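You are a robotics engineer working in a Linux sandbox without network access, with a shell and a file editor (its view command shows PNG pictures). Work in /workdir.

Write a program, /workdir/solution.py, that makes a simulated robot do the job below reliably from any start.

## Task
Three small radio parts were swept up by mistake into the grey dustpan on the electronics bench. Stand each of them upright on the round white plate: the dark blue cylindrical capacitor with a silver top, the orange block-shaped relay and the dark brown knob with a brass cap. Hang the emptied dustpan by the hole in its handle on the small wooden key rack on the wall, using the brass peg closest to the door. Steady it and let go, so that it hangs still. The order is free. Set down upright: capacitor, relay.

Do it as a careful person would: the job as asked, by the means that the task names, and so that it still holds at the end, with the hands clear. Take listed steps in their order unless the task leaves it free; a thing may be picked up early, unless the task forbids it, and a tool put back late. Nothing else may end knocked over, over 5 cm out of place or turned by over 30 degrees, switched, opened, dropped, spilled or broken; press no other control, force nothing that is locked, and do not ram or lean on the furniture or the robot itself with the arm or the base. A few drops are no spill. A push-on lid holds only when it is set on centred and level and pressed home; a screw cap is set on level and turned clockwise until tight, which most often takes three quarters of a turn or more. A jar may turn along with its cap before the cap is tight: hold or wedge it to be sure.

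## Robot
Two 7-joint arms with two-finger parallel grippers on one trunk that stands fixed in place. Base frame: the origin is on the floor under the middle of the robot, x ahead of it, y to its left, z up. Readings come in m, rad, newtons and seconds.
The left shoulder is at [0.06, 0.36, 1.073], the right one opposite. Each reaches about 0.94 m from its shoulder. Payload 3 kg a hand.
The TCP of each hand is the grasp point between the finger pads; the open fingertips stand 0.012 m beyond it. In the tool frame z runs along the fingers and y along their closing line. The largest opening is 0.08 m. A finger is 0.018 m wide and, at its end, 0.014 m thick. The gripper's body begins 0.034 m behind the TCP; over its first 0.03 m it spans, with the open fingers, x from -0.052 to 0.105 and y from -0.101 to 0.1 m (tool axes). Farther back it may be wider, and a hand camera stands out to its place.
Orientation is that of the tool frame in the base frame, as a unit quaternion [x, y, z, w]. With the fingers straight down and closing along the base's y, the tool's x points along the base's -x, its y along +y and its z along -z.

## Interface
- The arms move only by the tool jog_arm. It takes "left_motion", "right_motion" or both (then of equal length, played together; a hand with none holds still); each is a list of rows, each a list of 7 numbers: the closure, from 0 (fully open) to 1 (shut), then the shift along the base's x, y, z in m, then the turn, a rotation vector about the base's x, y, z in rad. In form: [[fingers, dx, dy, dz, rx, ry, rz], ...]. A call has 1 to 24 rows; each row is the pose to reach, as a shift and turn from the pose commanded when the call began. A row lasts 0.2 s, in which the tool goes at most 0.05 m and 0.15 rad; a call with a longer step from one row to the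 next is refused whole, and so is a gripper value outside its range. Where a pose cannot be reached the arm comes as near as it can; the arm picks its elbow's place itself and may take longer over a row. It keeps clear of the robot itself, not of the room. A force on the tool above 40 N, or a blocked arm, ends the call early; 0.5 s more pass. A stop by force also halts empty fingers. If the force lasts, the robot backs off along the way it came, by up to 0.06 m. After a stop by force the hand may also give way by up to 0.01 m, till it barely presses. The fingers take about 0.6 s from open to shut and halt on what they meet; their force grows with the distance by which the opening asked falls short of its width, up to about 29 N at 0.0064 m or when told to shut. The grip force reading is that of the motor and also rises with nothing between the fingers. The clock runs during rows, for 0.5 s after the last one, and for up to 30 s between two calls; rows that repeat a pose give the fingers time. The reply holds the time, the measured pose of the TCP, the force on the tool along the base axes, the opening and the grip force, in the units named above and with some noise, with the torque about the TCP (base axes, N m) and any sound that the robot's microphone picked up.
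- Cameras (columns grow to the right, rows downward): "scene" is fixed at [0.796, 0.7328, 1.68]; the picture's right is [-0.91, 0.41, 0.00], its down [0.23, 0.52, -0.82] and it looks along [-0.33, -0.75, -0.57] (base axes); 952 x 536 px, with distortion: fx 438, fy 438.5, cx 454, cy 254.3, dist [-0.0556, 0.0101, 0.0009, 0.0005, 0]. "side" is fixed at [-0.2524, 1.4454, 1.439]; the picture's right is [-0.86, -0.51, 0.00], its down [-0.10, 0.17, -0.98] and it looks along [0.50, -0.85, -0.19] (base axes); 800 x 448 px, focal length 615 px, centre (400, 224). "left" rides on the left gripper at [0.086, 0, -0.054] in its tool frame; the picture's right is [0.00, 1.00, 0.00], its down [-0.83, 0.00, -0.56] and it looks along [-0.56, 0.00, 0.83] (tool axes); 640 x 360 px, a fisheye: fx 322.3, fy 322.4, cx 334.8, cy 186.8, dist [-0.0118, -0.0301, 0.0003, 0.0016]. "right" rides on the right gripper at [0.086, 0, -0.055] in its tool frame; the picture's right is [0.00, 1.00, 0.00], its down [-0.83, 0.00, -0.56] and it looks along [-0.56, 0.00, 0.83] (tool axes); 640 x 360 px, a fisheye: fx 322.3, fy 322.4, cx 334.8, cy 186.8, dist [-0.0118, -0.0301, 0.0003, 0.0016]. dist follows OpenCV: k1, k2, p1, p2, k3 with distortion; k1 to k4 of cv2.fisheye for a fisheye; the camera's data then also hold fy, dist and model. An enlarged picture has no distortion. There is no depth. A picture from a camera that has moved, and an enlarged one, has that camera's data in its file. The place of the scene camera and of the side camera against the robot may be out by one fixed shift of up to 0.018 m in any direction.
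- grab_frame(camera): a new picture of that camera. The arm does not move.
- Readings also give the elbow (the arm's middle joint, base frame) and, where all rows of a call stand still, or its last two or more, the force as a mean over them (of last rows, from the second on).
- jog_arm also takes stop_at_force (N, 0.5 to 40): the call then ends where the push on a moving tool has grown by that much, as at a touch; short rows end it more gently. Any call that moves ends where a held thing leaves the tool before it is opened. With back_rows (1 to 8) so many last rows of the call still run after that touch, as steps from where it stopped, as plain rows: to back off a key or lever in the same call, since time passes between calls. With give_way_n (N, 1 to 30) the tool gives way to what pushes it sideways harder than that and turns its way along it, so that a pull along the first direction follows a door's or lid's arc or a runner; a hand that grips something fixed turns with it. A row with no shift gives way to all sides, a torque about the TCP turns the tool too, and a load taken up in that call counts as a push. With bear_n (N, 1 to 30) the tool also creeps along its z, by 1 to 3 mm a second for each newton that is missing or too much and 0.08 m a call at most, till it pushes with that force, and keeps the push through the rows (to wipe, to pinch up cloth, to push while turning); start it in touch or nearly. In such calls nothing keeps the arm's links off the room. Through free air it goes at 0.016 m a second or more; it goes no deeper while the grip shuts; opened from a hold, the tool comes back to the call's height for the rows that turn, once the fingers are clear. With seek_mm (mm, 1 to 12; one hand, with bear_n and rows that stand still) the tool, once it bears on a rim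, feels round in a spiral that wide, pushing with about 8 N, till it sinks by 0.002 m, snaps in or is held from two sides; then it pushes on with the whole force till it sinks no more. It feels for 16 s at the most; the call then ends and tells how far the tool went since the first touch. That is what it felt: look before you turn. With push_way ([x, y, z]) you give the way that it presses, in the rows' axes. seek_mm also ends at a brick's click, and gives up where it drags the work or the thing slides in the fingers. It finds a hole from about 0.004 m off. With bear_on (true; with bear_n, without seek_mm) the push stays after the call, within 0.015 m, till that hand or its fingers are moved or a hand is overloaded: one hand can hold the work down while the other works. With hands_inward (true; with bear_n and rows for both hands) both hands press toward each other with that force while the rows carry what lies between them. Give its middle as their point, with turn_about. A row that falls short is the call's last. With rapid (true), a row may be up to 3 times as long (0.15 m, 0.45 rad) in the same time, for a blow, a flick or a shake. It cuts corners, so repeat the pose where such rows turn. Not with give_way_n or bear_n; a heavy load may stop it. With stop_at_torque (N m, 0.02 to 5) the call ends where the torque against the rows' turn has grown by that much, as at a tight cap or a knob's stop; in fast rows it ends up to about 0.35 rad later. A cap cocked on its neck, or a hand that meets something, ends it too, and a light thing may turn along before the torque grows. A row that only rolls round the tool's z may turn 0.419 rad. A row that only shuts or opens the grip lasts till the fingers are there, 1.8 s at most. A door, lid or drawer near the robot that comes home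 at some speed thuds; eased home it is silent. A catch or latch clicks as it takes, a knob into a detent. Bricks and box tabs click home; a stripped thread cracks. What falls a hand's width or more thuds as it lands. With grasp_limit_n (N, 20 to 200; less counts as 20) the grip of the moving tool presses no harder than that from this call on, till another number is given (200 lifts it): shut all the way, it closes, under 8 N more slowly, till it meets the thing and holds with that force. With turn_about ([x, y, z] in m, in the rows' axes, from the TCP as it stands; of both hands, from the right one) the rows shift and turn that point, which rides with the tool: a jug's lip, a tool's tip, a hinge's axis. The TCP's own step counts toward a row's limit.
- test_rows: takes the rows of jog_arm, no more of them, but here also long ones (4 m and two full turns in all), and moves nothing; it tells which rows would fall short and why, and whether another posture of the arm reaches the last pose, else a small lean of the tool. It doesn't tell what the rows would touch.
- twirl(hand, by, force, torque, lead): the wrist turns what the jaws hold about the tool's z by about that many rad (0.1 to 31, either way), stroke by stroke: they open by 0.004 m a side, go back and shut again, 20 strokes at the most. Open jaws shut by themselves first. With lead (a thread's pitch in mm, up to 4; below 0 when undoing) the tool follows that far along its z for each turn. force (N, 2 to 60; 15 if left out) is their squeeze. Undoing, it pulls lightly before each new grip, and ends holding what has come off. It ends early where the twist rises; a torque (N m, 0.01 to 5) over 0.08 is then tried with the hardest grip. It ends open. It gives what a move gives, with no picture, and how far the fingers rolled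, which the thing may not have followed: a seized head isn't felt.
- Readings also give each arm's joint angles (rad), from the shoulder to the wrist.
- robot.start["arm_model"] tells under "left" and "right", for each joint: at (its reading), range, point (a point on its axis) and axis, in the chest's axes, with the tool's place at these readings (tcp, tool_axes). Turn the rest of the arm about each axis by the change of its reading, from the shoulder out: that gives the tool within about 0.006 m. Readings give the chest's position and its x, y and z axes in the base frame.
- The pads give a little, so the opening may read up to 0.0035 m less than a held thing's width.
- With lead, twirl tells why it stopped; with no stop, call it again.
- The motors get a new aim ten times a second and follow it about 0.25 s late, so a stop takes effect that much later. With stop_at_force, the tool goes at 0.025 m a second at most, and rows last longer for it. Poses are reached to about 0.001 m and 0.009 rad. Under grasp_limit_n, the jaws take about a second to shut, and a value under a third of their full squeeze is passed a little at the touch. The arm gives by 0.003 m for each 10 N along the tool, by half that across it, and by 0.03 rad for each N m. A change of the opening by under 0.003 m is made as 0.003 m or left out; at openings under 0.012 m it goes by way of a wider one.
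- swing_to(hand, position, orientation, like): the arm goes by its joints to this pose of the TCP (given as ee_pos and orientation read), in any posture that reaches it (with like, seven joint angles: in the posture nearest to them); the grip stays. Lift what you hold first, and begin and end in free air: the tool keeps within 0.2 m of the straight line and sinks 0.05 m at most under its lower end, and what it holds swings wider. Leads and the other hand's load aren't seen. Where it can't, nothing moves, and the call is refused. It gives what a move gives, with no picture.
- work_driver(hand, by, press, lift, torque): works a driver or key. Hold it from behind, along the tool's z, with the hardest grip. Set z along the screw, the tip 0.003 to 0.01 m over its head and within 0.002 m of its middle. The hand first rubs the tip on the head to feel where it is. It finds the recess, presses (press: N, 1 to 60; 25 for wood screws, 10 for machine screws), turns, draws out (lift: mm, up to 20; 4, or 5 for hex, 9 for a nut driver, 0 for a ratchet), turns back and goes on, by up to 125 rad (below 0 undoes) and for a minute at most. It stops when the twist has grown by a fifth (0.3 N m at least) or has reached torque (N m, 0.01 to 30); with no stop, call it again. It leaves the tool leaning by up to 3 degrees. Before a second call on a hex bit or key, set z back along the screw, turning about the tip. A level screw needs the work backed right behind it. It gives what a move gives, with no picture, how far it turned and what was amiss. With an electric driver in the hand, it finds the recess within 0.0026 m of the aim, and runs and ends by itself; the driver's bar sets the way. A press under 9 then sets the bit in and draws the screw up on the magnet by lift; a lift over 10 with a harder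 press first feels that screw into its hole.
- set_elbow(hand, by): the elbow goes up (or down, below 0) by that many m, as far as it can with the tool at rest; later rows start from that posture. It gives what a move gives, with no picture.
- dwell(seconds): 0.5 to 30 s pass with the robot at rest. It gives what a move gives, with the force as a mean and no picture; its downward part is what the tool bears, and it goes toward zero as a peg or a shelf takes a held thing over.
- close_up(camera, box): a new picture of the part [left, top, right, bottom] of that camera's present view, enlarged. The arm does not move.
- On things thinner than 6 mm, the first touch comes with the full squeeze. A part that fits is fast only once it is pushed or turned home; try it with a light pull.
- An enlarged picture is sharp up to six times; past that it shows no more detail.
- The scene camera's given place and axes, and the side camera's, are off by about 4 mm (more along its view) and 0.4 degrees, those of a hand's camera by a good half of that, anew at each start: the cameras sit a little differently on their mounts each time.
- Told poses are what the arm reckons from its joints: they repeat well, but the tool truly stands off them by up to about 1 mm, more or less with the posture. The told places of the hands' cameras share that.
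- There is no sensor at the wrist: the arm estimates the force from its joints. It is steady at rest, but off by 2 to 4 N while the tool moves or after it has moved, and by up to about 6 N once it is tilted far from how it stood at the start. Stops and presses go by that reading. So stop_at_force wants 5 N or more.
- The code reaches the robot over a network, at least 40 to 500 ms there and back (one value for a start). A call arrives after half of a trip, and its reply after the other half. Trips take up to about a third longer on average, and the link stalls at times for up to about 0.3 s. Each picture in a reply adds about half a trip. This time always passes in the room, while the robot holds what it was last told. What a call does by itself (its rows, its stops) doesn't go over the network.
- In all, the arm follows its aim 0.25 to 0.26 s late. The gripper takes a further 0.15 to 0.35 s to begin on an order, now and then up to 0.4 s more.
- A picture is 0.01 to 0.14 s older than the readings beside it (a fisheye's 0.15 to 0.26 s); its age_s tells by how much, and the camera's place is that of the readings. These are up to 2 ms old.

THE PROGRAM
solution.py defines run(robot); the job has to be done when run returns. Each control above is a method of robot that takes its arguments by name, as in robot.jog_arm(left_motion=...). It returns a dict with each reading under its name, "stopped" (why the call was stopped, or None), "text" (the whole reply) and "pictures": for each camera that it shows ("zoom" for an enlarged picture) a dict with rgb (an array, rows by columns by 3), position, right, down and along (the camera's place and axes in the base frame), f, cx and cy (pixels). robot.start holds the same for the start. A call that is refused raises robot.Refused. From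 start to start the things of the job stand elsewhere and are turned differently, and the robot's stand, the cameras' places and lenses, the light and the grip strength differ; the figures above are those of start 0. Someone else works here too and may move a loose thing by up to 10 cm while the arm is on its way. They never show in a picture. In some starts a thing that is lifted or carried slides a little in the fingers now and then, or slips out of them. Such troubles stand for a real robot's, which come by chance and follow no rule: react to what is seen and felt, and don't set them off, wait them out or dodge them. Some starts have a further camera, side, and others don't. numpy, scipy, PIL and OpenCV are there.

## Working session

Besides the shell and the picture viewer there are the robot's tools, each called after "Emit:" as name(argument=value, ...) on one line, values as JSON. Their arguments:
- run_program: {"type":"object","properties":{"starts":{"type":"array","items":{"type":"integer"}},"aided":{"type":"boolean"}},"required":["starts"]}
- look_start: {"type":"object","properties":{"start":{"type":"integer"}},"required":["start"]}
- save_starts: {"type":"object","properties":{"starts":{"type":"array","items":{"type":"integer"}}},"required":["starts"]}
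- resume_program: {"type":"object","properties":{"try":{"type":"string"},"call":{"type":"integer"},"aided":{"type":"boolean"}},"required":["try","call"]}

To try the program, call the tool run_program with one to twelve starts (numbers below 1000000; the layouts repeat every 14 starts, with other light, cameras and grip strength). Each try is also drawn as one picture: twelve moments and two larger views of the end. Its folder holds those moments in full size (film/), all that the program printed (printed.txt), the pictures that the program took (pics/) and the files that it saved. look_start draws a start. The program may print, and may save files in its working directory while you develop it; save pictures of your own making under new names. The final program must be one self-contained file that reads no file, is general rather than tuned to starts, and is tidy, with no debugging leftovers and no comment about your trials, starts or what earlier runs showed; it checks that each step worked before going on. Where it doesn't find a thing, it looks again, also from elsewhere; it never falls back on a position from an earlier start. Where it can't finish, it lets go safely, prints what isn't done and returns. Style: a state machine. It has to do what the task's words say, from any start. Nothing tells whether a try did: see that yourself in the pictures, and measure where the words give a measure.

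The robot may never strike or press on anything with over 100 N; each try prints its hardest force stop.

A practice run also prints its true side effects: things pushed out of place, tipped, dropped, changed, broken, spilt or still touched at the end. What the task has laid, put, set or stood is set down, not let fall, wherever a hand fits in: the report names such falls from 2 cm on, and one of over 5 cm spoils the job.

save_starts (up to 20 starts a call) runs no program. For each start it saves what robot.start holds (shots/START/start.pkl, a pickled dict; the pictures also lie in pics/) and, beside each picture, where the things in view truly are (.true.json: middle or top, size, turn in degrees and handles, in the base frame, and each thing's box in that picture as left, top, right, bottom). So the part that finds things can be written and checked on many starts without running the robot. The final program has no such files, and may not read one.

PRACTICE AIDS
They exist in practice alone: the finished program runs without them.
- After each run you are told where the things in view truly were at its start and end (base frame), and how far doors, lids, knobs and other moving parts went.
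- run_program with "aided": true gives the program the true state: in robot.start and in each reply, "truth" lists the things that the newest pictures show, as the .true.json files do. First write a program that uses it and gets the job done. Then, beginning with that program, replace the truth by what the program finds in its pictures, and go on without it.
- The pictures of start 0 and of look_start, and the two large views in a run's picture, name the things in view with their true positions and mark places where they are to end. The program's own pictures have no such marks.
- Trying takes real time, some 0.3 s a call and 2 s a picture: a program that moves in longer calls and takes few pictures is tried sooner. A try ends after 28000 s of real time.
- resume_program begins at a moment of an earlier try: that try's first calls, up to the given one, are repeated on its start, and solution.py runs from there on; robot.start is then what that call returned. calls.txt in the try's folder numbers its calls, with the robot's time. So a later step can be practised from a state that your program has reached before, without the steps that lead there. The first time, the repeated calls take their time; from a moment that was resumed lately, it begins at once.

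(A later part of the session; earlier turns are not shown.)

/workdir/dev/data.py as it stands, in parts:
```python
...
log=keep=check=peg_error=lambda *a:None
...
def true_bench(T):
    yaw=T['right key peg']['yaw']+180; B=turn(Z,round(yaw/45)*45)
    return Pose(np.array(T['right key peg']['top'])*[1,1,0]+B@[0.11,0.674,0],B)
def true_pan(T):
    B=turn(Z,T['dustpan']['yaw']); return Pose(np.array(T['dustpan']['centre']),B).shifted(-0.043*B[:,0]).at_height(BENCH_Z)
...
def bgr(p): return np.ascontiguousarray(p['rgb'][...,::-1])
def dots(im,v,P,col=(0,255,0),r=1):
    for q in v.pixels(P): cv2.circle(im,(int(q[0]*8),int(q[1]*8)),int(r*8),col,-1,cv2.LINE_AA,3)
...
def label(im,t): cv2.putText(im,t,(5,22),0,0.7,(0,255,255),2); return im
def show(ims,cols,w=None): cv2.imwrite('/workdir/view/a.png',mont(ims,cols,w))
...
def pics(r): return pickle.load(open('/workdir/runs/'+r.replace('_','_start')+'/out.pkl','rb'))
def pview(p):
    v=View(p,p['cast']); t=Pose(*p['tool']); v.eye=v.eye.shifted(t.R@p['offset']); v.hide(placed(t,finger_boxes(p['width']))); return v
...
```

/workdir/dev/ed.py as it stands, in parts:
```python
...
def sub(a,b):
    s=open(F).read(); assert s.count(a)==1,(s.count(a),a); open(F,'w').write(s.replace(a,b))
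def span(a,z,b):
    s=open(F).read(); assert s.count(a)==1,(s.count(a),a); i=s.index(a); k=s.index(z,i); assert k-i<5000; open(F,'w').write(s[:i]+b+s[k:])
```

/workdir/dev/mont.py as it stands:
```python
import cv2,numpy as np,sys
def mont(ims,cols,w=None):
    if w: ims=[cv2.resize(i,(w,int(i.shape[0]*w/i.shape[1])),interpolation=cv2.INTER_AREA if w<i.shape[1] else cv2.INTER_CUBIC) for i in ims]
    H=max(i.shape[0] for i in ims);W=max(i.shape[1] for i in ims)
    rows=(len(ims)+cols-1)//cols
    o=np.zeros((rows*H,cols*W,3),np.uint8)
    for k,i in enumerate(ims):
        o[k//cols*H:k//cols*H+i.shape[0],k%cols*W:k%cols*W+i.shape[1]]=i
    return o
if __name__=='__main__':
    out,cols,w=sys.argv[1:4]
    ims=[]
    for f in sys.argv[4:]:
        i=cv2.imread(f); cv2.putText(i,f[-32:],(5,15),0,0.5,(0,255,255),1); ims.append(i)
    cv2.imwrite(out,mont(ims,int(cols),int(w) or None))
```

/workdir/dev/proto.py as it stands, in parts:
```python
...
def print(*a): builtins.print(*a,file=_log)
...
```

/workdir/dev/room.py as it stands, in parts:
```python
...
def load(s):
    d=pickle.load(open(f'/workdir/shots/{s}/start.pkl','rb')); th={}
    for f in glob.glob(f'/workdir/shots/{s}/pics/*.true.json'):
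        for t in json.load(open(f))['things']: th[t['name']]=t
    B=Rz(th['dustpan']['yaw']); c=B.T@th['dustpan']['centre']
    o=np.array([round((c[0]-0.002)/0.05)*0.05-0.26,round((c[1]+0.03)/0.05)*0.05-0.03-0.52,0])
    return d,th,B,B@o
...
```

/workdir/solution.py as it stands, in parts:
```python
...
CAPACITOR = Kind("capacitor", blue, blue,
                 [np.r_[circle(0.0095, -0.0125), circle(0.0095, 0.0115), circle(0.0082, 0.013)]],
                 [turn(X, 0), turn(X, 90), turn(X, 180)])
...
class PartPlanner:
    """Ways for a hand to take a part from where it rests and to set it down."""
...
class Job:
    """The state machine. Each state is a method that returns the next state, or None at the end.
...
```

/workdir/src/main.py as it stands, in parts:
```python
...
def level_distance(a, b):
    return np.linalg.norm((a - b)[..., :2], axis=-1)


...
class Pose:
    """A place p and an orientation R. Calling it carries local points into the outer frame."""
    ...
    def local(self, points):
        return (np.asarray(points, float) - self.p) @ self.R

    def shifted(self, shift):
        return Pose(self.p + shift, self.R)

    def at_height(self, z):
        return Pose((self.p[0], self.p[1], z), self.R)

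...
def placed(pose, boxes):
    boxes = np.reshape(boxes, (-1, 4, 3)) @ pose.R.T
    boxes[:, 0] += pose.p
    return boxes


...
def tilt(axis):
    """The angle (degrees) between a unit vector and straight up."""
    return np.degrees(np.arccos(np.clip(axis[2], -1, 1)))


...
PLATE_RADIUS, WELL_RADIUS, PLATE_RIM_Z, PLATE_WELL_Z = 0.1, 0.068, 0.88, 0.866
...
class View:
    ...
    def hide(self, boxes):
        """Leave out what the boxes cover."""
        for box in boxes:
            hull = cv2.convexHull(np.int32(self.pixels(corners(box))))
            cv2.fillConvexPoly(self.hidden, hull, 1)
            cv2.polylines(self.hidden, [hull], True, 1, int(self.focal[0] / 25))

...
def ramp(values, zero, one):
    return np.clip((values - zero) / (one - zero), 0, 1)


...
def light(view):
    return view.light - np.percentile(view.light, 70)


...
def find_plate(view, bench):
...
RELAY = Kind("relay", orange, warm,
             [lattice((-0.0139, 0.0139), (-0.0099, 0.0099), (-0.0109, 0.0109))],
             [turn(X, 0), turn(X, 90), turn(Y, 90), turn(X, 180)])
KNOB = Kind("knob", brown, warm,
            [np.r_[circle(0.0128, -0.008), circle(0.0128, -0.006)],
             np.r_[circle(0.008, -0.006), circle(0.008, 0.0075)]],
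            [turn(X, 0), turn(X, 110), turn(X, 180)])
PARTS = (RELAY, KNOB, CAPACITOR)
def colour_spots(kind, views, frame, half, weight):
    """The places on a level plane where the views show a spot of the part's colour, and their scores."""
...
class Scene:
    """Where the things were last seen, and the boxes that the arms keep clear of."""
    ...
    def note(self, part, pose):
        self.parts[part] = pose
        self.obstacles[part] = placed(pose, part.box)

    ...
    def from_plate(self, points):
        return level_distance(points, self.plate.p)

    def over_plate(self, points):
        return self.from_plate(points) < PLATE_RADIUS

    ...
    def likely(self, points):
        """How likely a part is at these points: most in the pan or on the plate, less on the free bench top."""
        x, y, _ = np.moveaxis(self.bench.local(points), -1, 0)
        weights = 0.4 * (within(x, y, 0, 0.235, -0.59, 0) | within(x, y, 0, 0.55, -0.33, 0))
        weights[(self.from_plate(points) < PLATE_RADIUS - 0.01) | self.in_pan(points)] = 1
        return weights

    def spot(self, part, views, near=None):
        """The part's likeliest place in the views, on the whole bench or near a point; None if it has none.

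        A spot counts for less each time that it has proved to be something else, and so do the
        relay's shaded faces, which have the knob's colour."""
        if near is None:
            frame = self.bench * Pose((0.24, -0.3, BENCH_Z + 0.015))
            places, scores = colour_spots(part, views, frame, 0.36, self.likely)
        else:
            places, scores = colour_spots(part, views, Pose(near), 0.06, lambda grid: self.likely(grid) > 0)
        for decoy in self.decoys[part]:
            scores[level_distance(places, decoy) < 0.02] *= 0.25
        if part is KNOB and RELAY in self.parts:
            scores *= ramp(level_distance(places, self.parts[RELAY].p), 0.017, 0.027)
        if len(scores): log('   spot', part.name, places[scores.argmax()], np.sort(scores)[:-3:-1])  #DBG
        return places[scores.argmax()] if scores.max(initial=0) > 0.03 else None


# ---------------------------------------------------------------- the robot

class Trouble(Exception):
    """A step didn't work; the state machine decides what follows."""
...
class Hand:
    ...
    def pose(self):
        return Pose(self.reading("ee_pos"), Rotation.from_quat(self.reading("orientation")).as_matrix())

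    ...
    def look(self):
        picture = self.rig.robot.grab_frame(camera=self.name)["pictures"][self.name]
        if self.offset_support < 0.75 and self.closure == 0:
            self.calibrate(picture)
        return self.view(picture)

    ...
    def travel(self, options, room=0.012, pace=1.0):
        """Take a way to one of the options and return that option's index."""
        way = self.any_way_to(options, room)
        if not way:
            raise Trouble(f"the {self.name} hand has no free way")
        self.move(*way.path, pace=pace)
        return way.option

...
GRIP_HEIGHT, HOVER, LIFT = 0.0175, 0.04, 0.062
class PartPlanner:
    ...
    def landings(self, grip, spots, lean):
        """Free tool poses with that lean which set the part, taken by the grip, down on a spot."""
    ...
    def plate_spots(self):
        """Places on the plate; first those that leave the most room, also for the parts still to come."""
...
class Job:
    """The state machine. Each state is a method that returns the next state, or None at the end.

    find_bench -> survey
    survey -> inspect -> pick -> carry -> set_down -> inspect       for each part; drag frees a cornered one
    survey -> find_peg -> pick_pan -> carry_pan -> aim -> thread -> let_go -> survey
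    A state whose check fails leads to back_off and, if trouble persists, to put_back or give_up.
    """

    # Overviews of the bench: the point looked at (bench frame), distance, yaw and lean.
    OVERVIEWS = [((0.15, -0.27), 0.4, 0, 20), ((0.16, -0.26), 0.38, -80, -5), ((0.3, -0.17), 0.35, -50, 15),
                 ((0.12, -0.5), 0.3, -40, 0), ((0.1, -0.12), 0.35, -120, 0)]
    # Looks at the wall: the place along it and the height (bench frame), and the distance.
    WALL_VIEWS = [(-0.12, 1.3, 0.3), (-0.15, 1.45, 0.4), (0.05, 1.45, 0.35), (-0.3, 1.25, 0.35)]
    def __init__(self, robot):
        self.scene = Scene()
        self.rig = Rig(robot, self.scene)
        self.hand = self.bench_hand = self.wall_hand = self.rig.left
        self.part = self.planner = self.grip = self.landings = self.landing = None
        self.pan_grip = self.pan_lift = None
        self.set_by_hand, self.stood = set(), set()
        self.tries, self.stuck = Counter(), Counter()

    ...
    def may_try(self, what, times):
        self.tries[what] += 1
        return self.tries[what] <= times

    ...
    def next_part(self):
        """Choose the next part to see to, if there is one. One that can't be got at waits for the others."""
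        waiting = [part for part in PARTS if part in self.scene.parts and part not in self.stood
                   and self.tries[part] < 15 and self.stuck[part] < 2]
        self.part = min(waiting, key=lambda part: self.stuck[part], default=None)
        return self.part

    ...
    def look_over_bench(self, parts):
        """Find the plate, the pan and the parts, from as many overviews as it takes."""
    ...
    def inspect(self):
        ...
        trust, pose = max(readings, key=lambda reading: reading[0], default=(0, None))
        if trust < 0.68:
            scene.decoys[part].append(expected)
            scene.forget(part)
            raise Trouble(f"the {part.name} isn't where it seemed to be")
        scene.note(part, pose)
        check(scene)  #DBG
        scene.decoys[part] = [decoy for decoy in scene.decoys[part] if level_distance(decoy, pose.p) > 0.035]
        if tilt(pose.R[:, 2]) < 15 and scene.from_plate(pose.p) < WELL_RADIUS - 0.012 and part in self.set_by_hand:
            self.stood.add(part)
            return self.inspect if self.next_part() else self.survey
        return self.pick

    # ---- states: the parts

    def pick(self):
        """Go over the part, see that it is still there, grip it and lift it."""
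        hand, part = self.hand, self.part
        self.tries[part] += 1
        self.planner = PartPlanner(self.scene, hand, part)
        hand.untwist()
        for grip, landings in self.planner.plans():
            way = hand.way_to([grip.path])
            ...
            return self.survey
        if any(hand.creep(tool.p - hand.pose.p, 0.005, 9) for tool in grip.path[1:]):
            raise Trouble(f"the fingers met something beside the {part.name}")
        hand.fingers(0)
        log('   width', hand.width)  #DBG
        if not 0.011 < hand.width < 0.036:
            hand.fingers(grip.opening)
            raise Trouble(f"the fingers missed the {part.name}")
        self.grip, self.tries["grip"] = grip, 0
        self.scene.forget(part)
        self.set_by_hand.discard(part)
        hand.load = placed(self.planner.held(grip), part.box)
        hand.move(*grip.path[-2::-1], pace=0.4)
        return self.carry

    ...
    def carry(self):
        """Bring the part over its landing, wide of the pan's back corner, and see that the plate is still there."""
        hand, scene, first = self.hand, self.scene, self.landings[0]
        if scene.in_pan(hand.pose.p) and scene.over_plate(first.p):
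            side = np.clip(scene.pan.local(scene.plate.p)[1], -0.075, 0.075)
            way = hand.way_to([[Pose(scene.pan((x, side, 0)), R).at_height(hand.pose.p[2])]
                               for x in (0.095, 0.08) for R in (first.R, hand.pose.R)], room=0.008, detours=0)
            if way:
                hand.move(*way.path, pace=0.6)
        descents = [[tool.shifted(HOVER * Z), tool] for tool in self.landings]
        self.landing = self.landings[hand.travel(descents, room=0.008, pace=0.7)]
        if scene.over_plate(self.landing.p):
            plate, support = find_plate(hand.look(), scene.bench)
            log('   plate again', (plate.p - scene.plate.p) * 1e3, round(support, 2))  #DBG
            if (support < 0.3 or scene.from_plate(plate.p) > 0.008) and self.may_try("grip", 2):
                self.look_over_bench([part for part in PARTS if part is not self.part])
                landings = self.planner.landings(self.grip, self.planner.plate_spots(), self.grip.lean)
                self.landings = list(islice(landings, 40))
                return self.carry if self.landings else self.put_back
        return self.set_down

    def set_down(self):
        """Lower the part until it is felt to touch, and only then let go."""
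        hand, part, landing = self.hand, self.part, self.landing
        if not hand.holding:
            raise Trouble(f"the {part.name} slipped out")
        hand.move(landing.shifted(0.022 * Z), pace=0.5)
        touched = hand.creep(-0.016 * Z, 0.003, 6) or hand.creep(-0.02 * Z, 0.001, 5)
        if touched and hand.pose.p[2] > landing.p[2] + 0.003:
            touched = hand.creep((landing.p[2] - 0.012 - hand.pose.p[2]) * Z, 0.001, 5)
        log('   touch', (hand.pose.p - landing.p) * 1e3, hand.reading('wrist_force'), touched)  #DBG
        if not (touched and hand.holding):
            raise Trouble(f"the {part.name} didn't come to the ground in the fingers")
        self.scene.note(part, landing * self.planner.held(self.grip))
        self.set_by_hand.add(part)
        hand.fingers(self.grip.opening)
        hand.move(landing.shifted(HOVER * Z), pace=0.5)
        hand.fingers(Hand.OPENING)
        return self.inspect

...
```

```bash
cd /workdir && cat dev/sim.py; cat dev/ed.py; cat dev/build.sh; cat dev/drops.py
```

```text
# whole state machine on a kinematic mock with faked perception
import data as D
from data import *
from multiprocessing import Pool
import io,contextlib
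def case(a,V=0):
    s,seed,spread=a; rg=np.random.default_rng(seed*100+s); d,T=shot(s); Hand.calibrate=lambda *a:None
    def noisy(p,mm,deg=0): return Pose(p.p+rg.normal(0,mm*1e-3,3)*(1,1,0),turn(Z,rg.normal(0,deg+1e-9))@p.R)
    B=true_bench(T); W=dict(pan=true_pan(T),plate=Pose(T['side plate']['centre']).at_height(PLATE_RIM_Z))
    if spread:
        l=B.local(W['plate'].p); l[:2]=rg.uniform((0.1,-0.56),(0.15,-0.42)); W['plate']=Pose(B(l))
    for n,k in (('relay',RELAY),('spare knob',KNOB),('capacitor',CAPACITOR)): W[k]=Pose(T[n]['centre'],turn(Z,T[n]['yaw']))
    if rg.uniform()<0.5:
        k=PARTS[rg.integers(3)]
        while True:
            p=W['pan']((rg.uniform(0.02,0.15),rg.uniform(-0.1,0.1),0)); p[2]=W[k].p[2]
            if level_distance(p,W[k].p)<0.1 and all(level_distance(p,W[o].p)>0.035 for o in PARTS if o is not k): break
        W[k]=Pose(p,W[k].R)
    m=Mock(d); m.dwell=lambda seconds:dict(m.r); j=Job(m); states=[]
    def lg(*a):
        if a[0]=='STATE': states.append(a[1])
        if V and a[0].strip() in('STATE','way','TROUBLE','untwist','grip'): print(*a[:3] if a[0]=='STATE' else a,*([j.scene.bench.local(j.hand.pose.p),round(heading(B.R.T@j.hand.pose.R[:,1])-90),'clear',round(j.hand.clearance(j.hand.joints),4),j.hand.joints] if a[0]=='TROUBLE' else []),file=sys.stderr)
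        if V and a[0]=='TROUBLE': D.J=j; raise KeyboardInterrupt
    D.log=lg
    Bn=noisy(B,3,0.4); D.find_bench=lambda v:(Bn,1); Hand.look=lambda h:None; Hand.zoom=lambda h,p,r:None
    D.find_plate=lambda v,b:(noisy(W['plate'],1.5),rg.uniform(.9,1)); D.find_pan=lambda v,b:(noisy(W['pan'],1.5,0.5),0.8); D.plate_tint=lambda *a:0
    Scene.spot=lambda c,k,v,near=None:noisy(W[k],3).p
    D.read_part=lambda k,v,p,f:(noisy(W[k],1,2),0.9,0.5*(rg.uniform()<0.7)); D.judge_part=lambda *a:(1,1)
    rack=B*Pose((-0.07,WALL_Y+RACK_THICKNESS,1.328),ON_WALL); D.find_rack=lambda v,b:(rack,1); D.peg_by_door=lambda v,r:r*PEGS[1]; D.refit_peg=lambda v,p,s:(p,1)
    D.fit=lambda v,c,o,p,*a:(p,1); D.refit_held_pan=lambda v,t,p:(t*Pose(R=turn(Y,rg.uniform(0,2)))*t.inverse()*p if states[-1]!='thread' else p,1)
    jog=m.jog_arm; held={}
    def jog_arm(**k):
        jog(**k); h=j.hand; n=h.name
        if n+'_motion' not in k: return dict(m.r)
        t=tool_of(m.r,n)
        if k[n+'_motion'][-1][0]==1 and states[-1]!='drag':
            m.r[n+'_gripper_width']=0.022
            if j.part: W[j.part]=t*held.setdefault(0,t.inverse()*W[j.part])
        else: held.clear()
        return dict(m.r)
    m.jog_arm=jog_arm
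    if not hasattr(Hand,'_creep'): Hand._creep=Hand.creep
    def creep(h,shift,row,force):
        if force==5:
            if states[-1]=='set_down': Hand._creep(h,j.landing.p-h.pose.p,row,force)
            return 'touch'
        if states[-1]=='drag' and row==0.002: W[j.part]=W[j.part].shifted(shift)
        return Hand._creep(h,shift,row,force)
    Hand.creep=creep; o=io.StringIO(); t0=time.process_time()
    with contextlib.redirect_stdout(o):
        try: j.run()
        except Exception:
            import traceback; print(traceback.format_exc())
    return a,B.local(W['plate'].p)[:2],m.n,round(time.process_time()-t0),o.getvalue().strip().replace('\n',' | ')[-500:]
if __name__=='__main__':
    C=[(s,seed,int(sys.argv[3])) for seed in range(int(sys.argv[1]),int(sys.argv[2])) for s in (eval(sys.argv[4]) if len(sys.argv)>4 else range(14))]; n=0; ts=[]
    for r in Pool(2).imap_unordered(case,C):
        ts.append(r[3])
        if r[-1]!='Done.': print(*r,flush=True)
        else: n+=1
    print('clean',n,'of',len(C),'cpu',np.median(ts),max(ts))
F='/workdir/src/main.py'
def sub(a,b):
    s=open(F).read(); assert s.count(a)==1,(s.count(a),a); open(F,'w').write(s.replace(a,b))
def span(a,z,b):
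    s=open(F).read(); assert s.count(a)==1,(s.count(a),a); i=s.index(a); k=s.index(z,i); assert k-i<5000; open(F,'w').write(s[:i]+b+s[k:])
#!/bin/bash
cd /workdir
if [ "$1" = final ]; then cat src/*.py | grep -v '#DBG' > solution.py; else cat src/*.py dev/wrap.py $1 > solution.py; fi
python -m py_compile solution.py; python -m pyflakes solution.py 2>/dev/null; wc -l solution.py

_carry=Job.carry
def _drop(job):
    if not hasattr(job,'todo'):
        rg=np.random.default_rng(int(abs(job.rig.robot.start['left_ee_pos'][0])*1e4)+_SEED)
        def pt():
            u=rg.uniform(); e=job.scene.pan.local(job.scene.plate.p); return (np.interp(u,(0,.3,1),(.08,.095,e[0])),np.interp(u,(0,.3,1),(0,-.075,e[1])),0.083,rg.uniform(-40,10),rg.choice([0,50]))
        job.todo={p:list(_FIXED.get(p.name,[]))+[pt() for _ in range(_COUNT)] for p in PARTS}
    h=job.hand
    if job.scene.from_plate(job.landings[0].p)<PLATE_RADIUS and job.todo[job.part]:
        x,y,z,yaw,lean=job.todo[job.part].pop(0); log('DROP',job.part.name,np.round([x,y,z,yaw,lean],3))
        job.tries.clear()
        w=h.way_to([[Pose(job.scene.pan((x,y,max(z,0.08))),job.scene.pan.R@fingers_down(yaw+d,l))] for l in (lean,0) for d in (0,30,-30,60,-60,90)],room=0.004)
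        if w:
            h.move(*w.path,pace=0.6)
            if z<0.07: h.creep((z-0.08)*Z,0.004,6)
            h.fingers(0.04); h.load=NO_BOXES; return job.back_off
    return _carry(job)
_drop.__name__='carry'; Job.carry=_drop
_fp=Job.find_peg
def find_peg(job): return None if len(job.stood)==3 else _fp(job)
Job.find_peg=find_peg
```

```bash
cd /workdir/dev && cp ../src/main.py backup/main_v9b.py && python - <<'E'
from ed import *
sub('''    def spot(self, part, views, near=None):''','''    def spot(self, part, views, near=None, least=0.03):''')
sub('''if scores.max(initial=0) > 0.03 else None
''','''if scores.max(initial=0) > least else None

    def note_moved_parts(self, view, near):
        """Note each part that shows near the point though it was last seen elsewhere. Returns those parts."""
        moved = set()
        for part in filter(self.parts.get, PARTS):
            place = self.spot(part, [view], near, least=0.1)
            if place is not None and level_distance(place, self.parts[part].p) > 0.02:
                self.note(part, Pose(place))
                moved.add(part)
        return moved
''')
E
cat > /tmp/t.py <<'E'
import sys; sys.path.insert(0,'/workdir/dev')
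from data import *
N={'capacitor':'capacitor','relay':'relay','knob':'spare knob'}
K={k.name:k for k in PARTS}
rows=[]
for f in sorted(glob.glob('/workdir/runs/*/out.pkl')):
    try: P=pickle.load(open(f,'rb'))
    except Exception: continue
    if not isinstance(P,list): continue
    for i,p in enumerate(P):
        if not isinstance(p,dict) or not p.get('state','').startswith('carry ') or p.get('model')!='fisheye' or not p['truth']: continue
        t=Pose(*p['tool'])
        if t.p[2]>0.95: continue
        held=K[p['state'].split()[1]]; v=pview(p); T=p['truth']
        v.hide(placed(t*Pose((0,0,GRIP_HEIGHT+held.points[:,2].min())),held.box))
        c=Scene(); c.bench=true_bench(T) if 'right key peg' in T else None
        if c.bench is None: continue
        c.pan=true_pan(T); c.plate=Pose(T['side plate']['centre']).at_height(PLATE_RIM_Z)
        for k in PARTS:
            if k is not held: c.note(k,Pose(T[N[k.name]]['centre']))
        near=np.r_[t.p[:2],0.877]
        for k in c.parts:
            pl,sc=colour_spots(k,[v],Pose(near),0.06,lambda g:c.likely(g)>0)
            if k is KNOB and RELAY in c.parts: sc*=ramp(level_distance(pl,c.parts[RELAY].p),.017,.027)
            d=level_distance(near,c.parts[k].p)
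            if len(sc): rows.append((f.split('/')[3],i,held.name,k.name,round(d,3),round(float(sc.max()),3),round(level_distance(pl[sc.argmax()],c.parts[k].p),3)))
            else: rows.append((f.split('/')[3],i,held.name,k.name,round(d,3),0,0))
print(len(rows))
print('false'); [print(r) for r in sorted(rows,key=lambda r:-r[5]) if r[6]>0.015 and r[5]>0.03]
tr=[r for r in rows if r[4]<0.066]; print('true',len(tr),np.percentile([r[5] for r in tr],[0,5,10,25,50,100]),np.percentile([r[6] for r in tr if r[5]>.1],[50,90,100]))
[print(r) for r in tr if r[5]<0.1]
E
python /tmp/t.py
```

```text
226
false
('020_start43', 22, 'capacitor', 'relay', np.float64(0.076), 0.393, np.float64(0.023))
('011_start7', 13, 'knob', 'capacitor', np.float64(0.294), 0.323, np.float64(0.306))
('012_start0', 8, 'relay', 'capacitor', np.float64(0.307), 0.226, np.float64(0.315))
('017_start32', 21, 'capacitor', 'relay', np.float64(0.08), 0.213, np.float64(0.02))
('013_start31', 9, 'relay', 'capacitor', np.float64(0.299), 0.205, np.float64(0.317))
('012_start3', 16, 'capacitor', 'knob', np.float64(0.054), 0.195, np.float64(0.016))
('017_start36', 13, 'knob', 'capacitor', np.float64(0.315), 0.194, np.float64(0.332))
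('017_start34', 13, 'knob', 'capacitor', np.float64(0.277), 0.14, np.float64(0.26))
('011_start8', 12, 'knob', 'capacitor', np.float64(0.319), 0.122, np.float64(0.327))
('017_start41', 9, 'relay', 'knob', np.float64(0.255), 0.114, np.float64(0.181))
('013_start20', 12, 'relay', 'knob', np.float64(0.27), 0.113, np.float64(0.313))
('012_start4', 12, 'knob', 'capacitor', np.float64(0.292), 0.106, np.float64(0.305))
('017_start40', 9, 'relay', 'knob', np.float64(0.247), 0.104, np.float64(0.176))
('013_start20', 24, 'capacitor', 'relay', np.float64(0.072), 0.097, np.float64(0.024))
('020_start43', 18, 'knob', 'capacitor', np.float64(0.282), 0.08, np.float64(0.267))
('020_start44', 14, 'knob', 'capacitor', np.float64(0.321), 0.069, np.float64(0.338))
('013_start23', 12, 'knob', 'capacitor', np.float64(0.314), 0.065, np.float64(0.328))
('017_start39', 9, 'relay', 'knob', np.float64(0.252), 0.063, np.float64(0.185))
('011_start9', 12, 'knob', 'capacitor', np.float64(0.306), 0.061, np.float64(0.318))
('013_start20', 16, 'knob', 'capacitor', np.float64(0.289), 0.061, np.float64(0.302))
('017_start41', 13, 'knob', 'capacitor', np.float64(0.275), 0.061, np.float64(0.259))
('013_start28', 15, 'knob', 'capacitor', np.float64(0.317), 0.059, np.float64(0.329))
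('012_start3', 8, 'relay', 'capacitor', np.float64(0.345), 0.049, np.float64(0.345))
('017_start35', 21, 'knob', 'capacitor', np.float64(0.29), 0.047, np.float64(0.277))
('013_start30', 16, 'knob', 'capacitor', np.float64(0.335), 0.043, np.float64(0.347))
('017_start40', 13, 'knob', 'capacitor', np.float64(0.268), 0.043, np.float64(0.255))
('013_start26', 17, 'knob', 'capacitor', np.float64(0.283), 0.037, np.float64(0.296))
('017_start34', 9, 'relay', 'knob', np.float64(0.258), 0.034, np.float64(0.19))
('025_start48', 10, 'relay', 'capacitor', np.float64(0.216), 0.033, np.float64(0.202))
true 68 [0.    0.002 0.204 0.274 0.387 0.541] [0.006 0.011 0.016]
('012_start0', 16, 'capacitor', 'knob', np.float64(0.062), 0.006, np.float64(0.131))
('013_start21', 16, 'capacitor', 'knob', np.float64(0.038), 0.0, np.float64(0.087))
('013_start31', 13, 'knob', 'relay', np.float64(0.064), 0, 0)
('017_start32', 13, 'knob', 'relay', np.float64(0.059), 0, 0)
('020_start44', 14, 'knob', 'relay', np.float64(0.065), 0, 0)
```

```bash
cd /workdir/dev && cat > /tmp/t2.py <<'E'
import sys; sys.path.insert(0,'/workdir/dev')
from data import *
N={'capacitor':'capacitor','relay':'relay','knob':'spare knob'}
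K={k.name:k for k in PARTS}
ims=[]
for r,i,k in [('011_7',13,'capacitor'),('012_0',8,'capacitor'),('013_31',9,'capacitor'),('017_36',13,'capacitor'),('017_34',13,'capacitor'),('017_41',9,'knob'),('013_20',12,'knob'),('020_43',22,'relay'),('013_21',16,'knob')]:
    p=pics(r)[i]; k=K[k]; t=Pose(*p['tool']); held=K[p['state'].split()[1]]; v=pview(p); T=p['truth']
    v.hide(placed(t*Pose((0,0,GRIP_HEIGHT+held.points[:,2].min())),held.box))
    c=Scene(); c.bench=true_bench(T); c.pan=true_pan(T); c.plate=Pose(T['side plate']['centre']).at_height(PLATE_RIM_Z)
    near=np.r_[t.p[:2],0.877]
    pl,sc=colour_spots(k,[v],Pose(near),0.06,lambda g:c.likely(g)>0)
    im=bgr(p).copy(); dots(im,v,pl[[sc.argmax()]],(0,0,255),4); dots(im,v,[near],(0,255,0),3); ims.append(label(im,f'{r} {k.name} {sc.max():.2f}'))
show(ims,3,560)
E
python /tmp/t2.py
```

```text
(no output)
```

View /workdir/view/a.png

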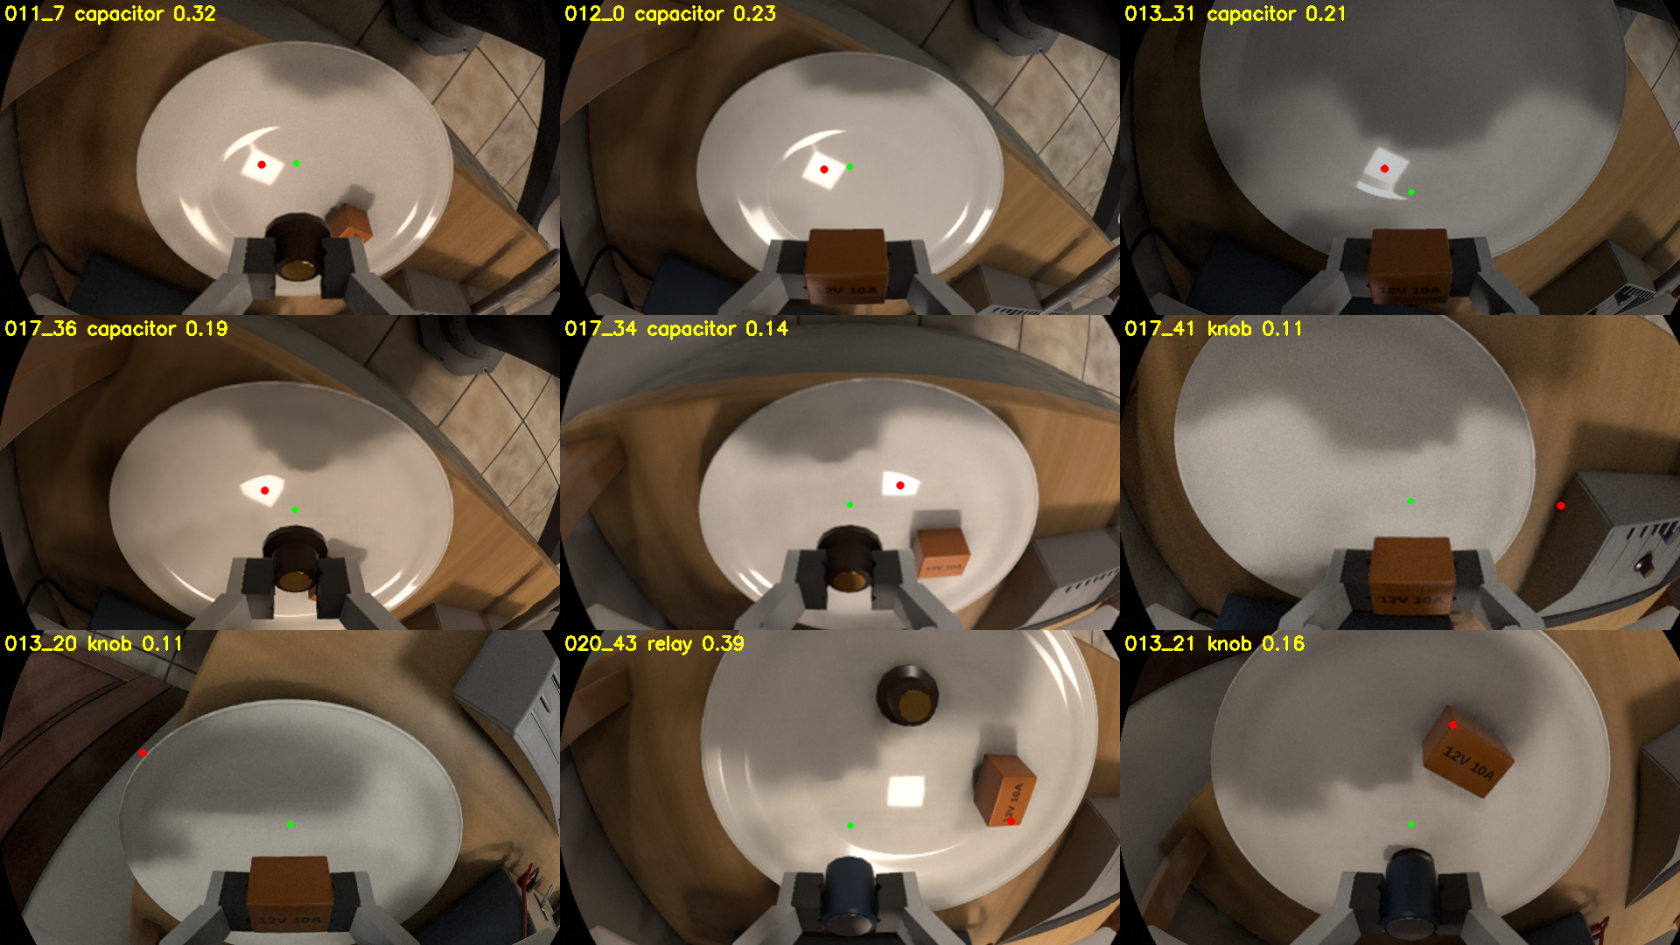

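```bash
cd /workdir/dev && python - <<'E'
from ed import *
span('''    def note_moved_parts(self, view, near):''','''

# ---------------------------------------------------------------- the robot''','''    def note_moved_parts(self, view, near):
        """Note and return those parts on the plate that show near the point but were last seen elsewhere."""
        view.hidden[light(view) > 0] = 1  # the plate's glare can look blue
        moved = set()
        for part in [part for part in PARTS if part in self.parts and self.over_plate(self.parts[part].p)]:
            place, known = self.spot(part, [view], near, least=0.1), self.parts[part].p
            if place is not None and level_distance(place, near) < 0.05 and level_distance(place, known) > 0.02:
                self.note(part, Pose(place))
                moved.add(part)
        return moved
''')
sub('''wide of the pan's back corner, and see that the plate is still there."""''','''wide of the pan's back corner."""''')
span('''        if scene.over_plate(self.landing.p):
            plate, support''','''    def set_down(self):''','''        return self.check_landing if scene.over_plate(self.landing.p) else self.set_down

    def check_landing(self):
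        """See that the plate is still there with no other part in the way; if not, choose new landings."""
        hand, scene = self.hand, self.scene
        view = hand.look()
        view.hide(placed(hand.pose, hand.load))
        plate, support = find_plate(view, scene.bench)
        log('   plate again', (plate.p - scene.plate.p) * 1e3, round(support, 2))  #DBG
        if (support < 0.3 or scene.from_plate(plate.p) > 0.008) and self.may_try("grip", 2):
            self.look_over_bench([part for part in PARTS if part is not self.part])
        else:
            moved = scene.note_moved_parts(view, self.landing(self.planner.held(self.grip).p))
            log('   in the way', [(part.name, scene.parts[part].p) for part in moved])  #DBG
            self.stood -= moved
            if not (moved and self.may_try("landing", 8)):
                return self.set_down
        self.landings = list(islice(self.planner.landings(self.grip, self.planner.plate_spots(), self.grip.lean), 40))
        return self.carry if self.landings else self.put_back

''')
sub('''        """Lower the part until it is felt to touch, and only then let go."""
        hand, part, landing = self.hand, self.part, self.landing
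''','''        """Lower the part until it is felt to touch, and only then let go. An early touch calls for another look."""
        hand, part, landing = self.hand, self.part, self.landing
''')
sub('''        self.scene.note(part, landing * self.planner.held(self.grip))
        self.set_by_hand.add(part)
''','''        if self.scene.over_plate(landing.p):
            if hand.pose.p[2] > landing.p[2] + 0.008 and self.may_try("early touch", 1):
                hand.travel([[landing.shifted(rise * Z)] for rise in (LIFT, HOVER)], room=0.008, pace=0.5)
                return self.check_landing
            self.set_on_plate.add(part)
        self.scene.note(part, landing * self.planner.held(self.grip))
''')
sub('''        self.grip, self.tries["grip"] = grip, 0
''','''        self.grip, self.tries["grip"], self.tries["early touch"] = grip, 0, 0
''')
sub('''        self.set_by_hand.discard(part)
''','')
sub('''        self.set_by_hand, self.stood''','''        self.set_on_plate, self.stood''')
span('''        if tilt(pose.R[:, 2]) < 15 and scene.from_plate''','''
    # ---- states: the parts''','''        if part not in self.set_on_plate:
            return self.pick
        if tilt(pose.R[:, 2]) > 15 or scene.from_plate(pose.p) > WELL_RADIUS - 0.012:
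            self.set_on_plate.discard(part)
            raise Trouble(f"the {part.name} didn't stay as it was set down")
        self.stood.add(part)
        return self.inspect if self.next_part() else self.survey
''')
sub('''    survey -> inspect -> pick -> carry -> set_down -> inspect       for each part; drag frees a cornered one
''','''    survey -> inspect -> pick (or drag) -> carry -> check_landing -> set_down -> inspect       for each part
''')
E
grep -n "set_by_hand\|set_on_plate" ../src/main.py
cat > /tmp/t.py <<'E'
import sys; sys.path.insert(0,'/workdir/dev')
from data import *
N={'capacitor':'capacitor','relay':'relay','knob':'spare knob'}
K={k.name:k for k in PARTS}
n=0; fp=0; dp=[]; tp=[]
for f in sorted(glob.glob('/workdir/runs/*/out.pkl')):
    try: P=pickle.load(open(f,'rb'))
    except Exception: continue
    if not isinstance(P,list): continue
    for i,p in enumerate(P):
        if not isinstance(p,dict) or not p.get('state','').startswith('carry ') or p.get('model')!='fisheye' or not p['truth']: continue
        t=Pose(*p['tool']); T=p['truth']
        if t.p[2]>0.95 or 'right key peg' not in T: continue
        held=K[p['state'].split()[1]]
        def mk():
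            v=pview(p); v.hide(placed(t*Pose((0,0,GRIP_HEIGHT+held.points[:,2].min())),held.box))
            c=Scene(); c.bench=true_bench(T); c.pan=true_pan(T); c.plate=Pose(T['side plate']['centre']).at_height(PLATE_RIM_Z)
            for k in PARTS:
                if k is not held: c.note(k,Pose(T[N[k.name]]['centre']))
            return v,c
        v,c=mk(); near=np.r_[t.p[:2],0.877]; n+=1
        pl,s=find_plate(v,c.bench); dp.append((c.from_plate(pl.p),s))
        # pretend that all are on the plate: those that aren't must not be seen
        c.over_plate=lambda q:True
        m=c.note_moved_parts(v,near)
        if m: print('false',f,i,held.name,[k.name for k in m])
        for k in PARTS:
            v,c=mk()
            if k is held or not c.over_plate(c.parts[k].p): continue
            true=c.parts[k].p.copy()
            if t.local(true)[0]<-0.005: continue
            c.note(k,Pose(2*c.plate.p-true)); m=c.note_moved_parts(v,np.r_[true[:2]+(0.01,0.012),0.877])
            tp.append((k in m,len(m),level_distance(c.parts[k].p,true)))
            if m!={k}: print('miss',f,i,k.name,[q.name for q in m],t.local(true))
dp=np.array(dp); print(n,np.percentile(dp[:,0],[50,95,100]),np.percentile(dp[:,1],[0,5,50])); tp=np.array(tp); print(len(tp),tp[:,0].mean(),np.percentile(tp[:,2],[50,90,100]))
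E
python /tmp/t.py
```

```text
1268:        self.set_on_plate, self.stood = set(), set()
1447:        if part not in self.set_on_plate:
1450:            self.set_on_plate.discard(part)
1557:            self.set_on_plate.add(part)
miss /workdir/runs/017_start33/out.pkl 21 relay ['relay', 'knob'] [0.021 0.074 0.046]
miss /workdir/runs/017_start34/out.pkl 17 relay ['relay', 'knob'] [0.021 0.076 0.047]
miss /workdir/runs/017_start35/out.pkl 25 relay ['relay', 'knob'] [0.02  0.073 0.047]
miss /workdir/runs/017_start36/out.pkl 17 relay ['relay', 'knob'] [0.018 0.076 0.046]
miss /workdir/runs/017_start37/out.pkl 22 relay ['relay', 'knob'] [0.019 0.077 0.047]
miss /workdir/runs/017_start38/out.pkl 17 relay ['relay', 'knob'] [0.022 0.077 0.047]
miss /workdir/runs/017_start39/out.pkl 17 relay ['relay', 'knob'] [0.019 0.077 0.046]
miss /workdir/runs/020_start42/out.pkl 18 relay ['relay', 'knob'] [0.019 0.076 0.047]
miss /workdir/runs/020_start44/out.pkl 18 relay ['relay', 'knob'] [0.02  0.077 0.047]
miss /workdir/runs/020_start47/out.pkl 17 relay ['relay', 'knob'] [0.02  0.077 0.047]
miss /workdir/runs/025_start57/out.pkl 17 relay ['relay', 'knob'] [0.02  0.076 0.046]
113 [0.001 0.002 0.004] [0.441 0.496 0.605]
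69 1.0 [0.004 0.01  0.012]
```

```bash
cd /workdir/dev && python - <<'E'
from ed import *
span('''    def note_moved_parts(self, view, near):''','''

# ---------------------------------------------------------------- the robot''','''    def moved_part(self, view, near):
        """A part on the plate that shows near the point but was last seen elsewhere, noted anew; else None."""
        view.hidden[light(view) > 0] = 1  # the plate's glare can look blue
        for part in [part for part in PARTS if part in self.parts and self.over_plate(self.parts[part].p)]:
            place, known = self.spot(part, [view], near, least=0.1), self.parts[part].p
            if place is not None and level_distance(place, near) < 0.05 and level_distance(place, known) > 0.02:
                self.note(part, Pose(place))
                return part
        return None
''')
span('''            moved = scene.note_moved_parts(view''','''            if not (moved and''','''            moved = scene.moved_part(view, self.landing(self.planner.held(self.grip).p))
            log('   in the way', moved and (moved.name, scene.parts[moved].p))  #DBG
            self.stood.discard(moved)
''')
E
sed -i 's/Hand.look=lambda h:None;/Hand.look=lambda h:type("V",(),{"hide":lambda *a:0})(); Scene.moved_part=lambda *a:None;/' sim.py
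cat > moved.py <<'E'

# test harness: the program is made to believe that a part on the plate stands elsewhere, so that it plans to land on it
_pick=Job.pick
def pick(job):
    c=job.scene; mode=_MODES[int(abs(job.rig.robot.start['left_ee_pos'][0])*1e4)%len(_MODES)]
    if job.part is CAPACITOR and not hasattr(job,'faked'):
        job.faked=True; k=RELAY if mode[0]=='relay' else KNOB; true=c.parts[k].p.copy()
        free=PartPlanner(c,job.hand,CAPACITOR).plate_spots()[0]
        c.note(k,Pose(np.r_[free[:2],true[2]])); log('FAKE',mode,true,free)
        _spots=PartPlanner.plate_spots
        def spots(p):
            PartPlanner.plate_spots=_spots
            return [true+c.bench.R@np.array(mode[1])]
        PartPlanner.plate_spots=spots
        if mode[2]:
            _mp=Scene.moved_part; n=[mode[2]]
            def mp(*a):
                n[0]-=1
                return None if n[0]>=0 else _mp(*a)
            Scene.moved_part=mp
    return _pick(job)
Job.pick=pick
_fp=Job.find_peg
def find_peg(job): return None if len(job.stood)==3 else _fp(job)
Job.find_peg=find_peg
E
cd ..; python - <<'E'
import pickle,glob
for s in range(0,20):
    try: d=pickle.load(open(f'/workdir/shots/{s}/start.pkl','rb')); print(s,int(abs(d['left_ee_pos'][0])*1e4)%5,end='; ')
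    except Exception as e: pass
E
(echo "_MODES=[('relay',(0,0,0),0),('knob',(0.01,0.005,0),0),('relay',(-0.016,0,0),0),('knob',(0,0,0),1),('relay',(0.014,0.008,0),2)]"; cat dev/moved.py) > /tmp/x.py; dev/build.sh /tmp/x.py; python dev/undefined.py solution.py | grep -v "unused local"
```

```text
0 2; 1 2; 2 1; 3 3; 4 3; 5 0; 6 2; 7 0; 8 1; 9 4; 10 2; 11 3; 12 4; 13 0; 14 4; 15 2; 16 0; 17 4; 18 3; 19 1; 1786 solution.py
unused globals {'PLATE_SECTOR'}
attrs never read {'__getattr__', '__init__', '__mul__', 'faked', '__call__'}
long [1273, 1378, 1430, 1469, 1729, 1746, 1761]
```

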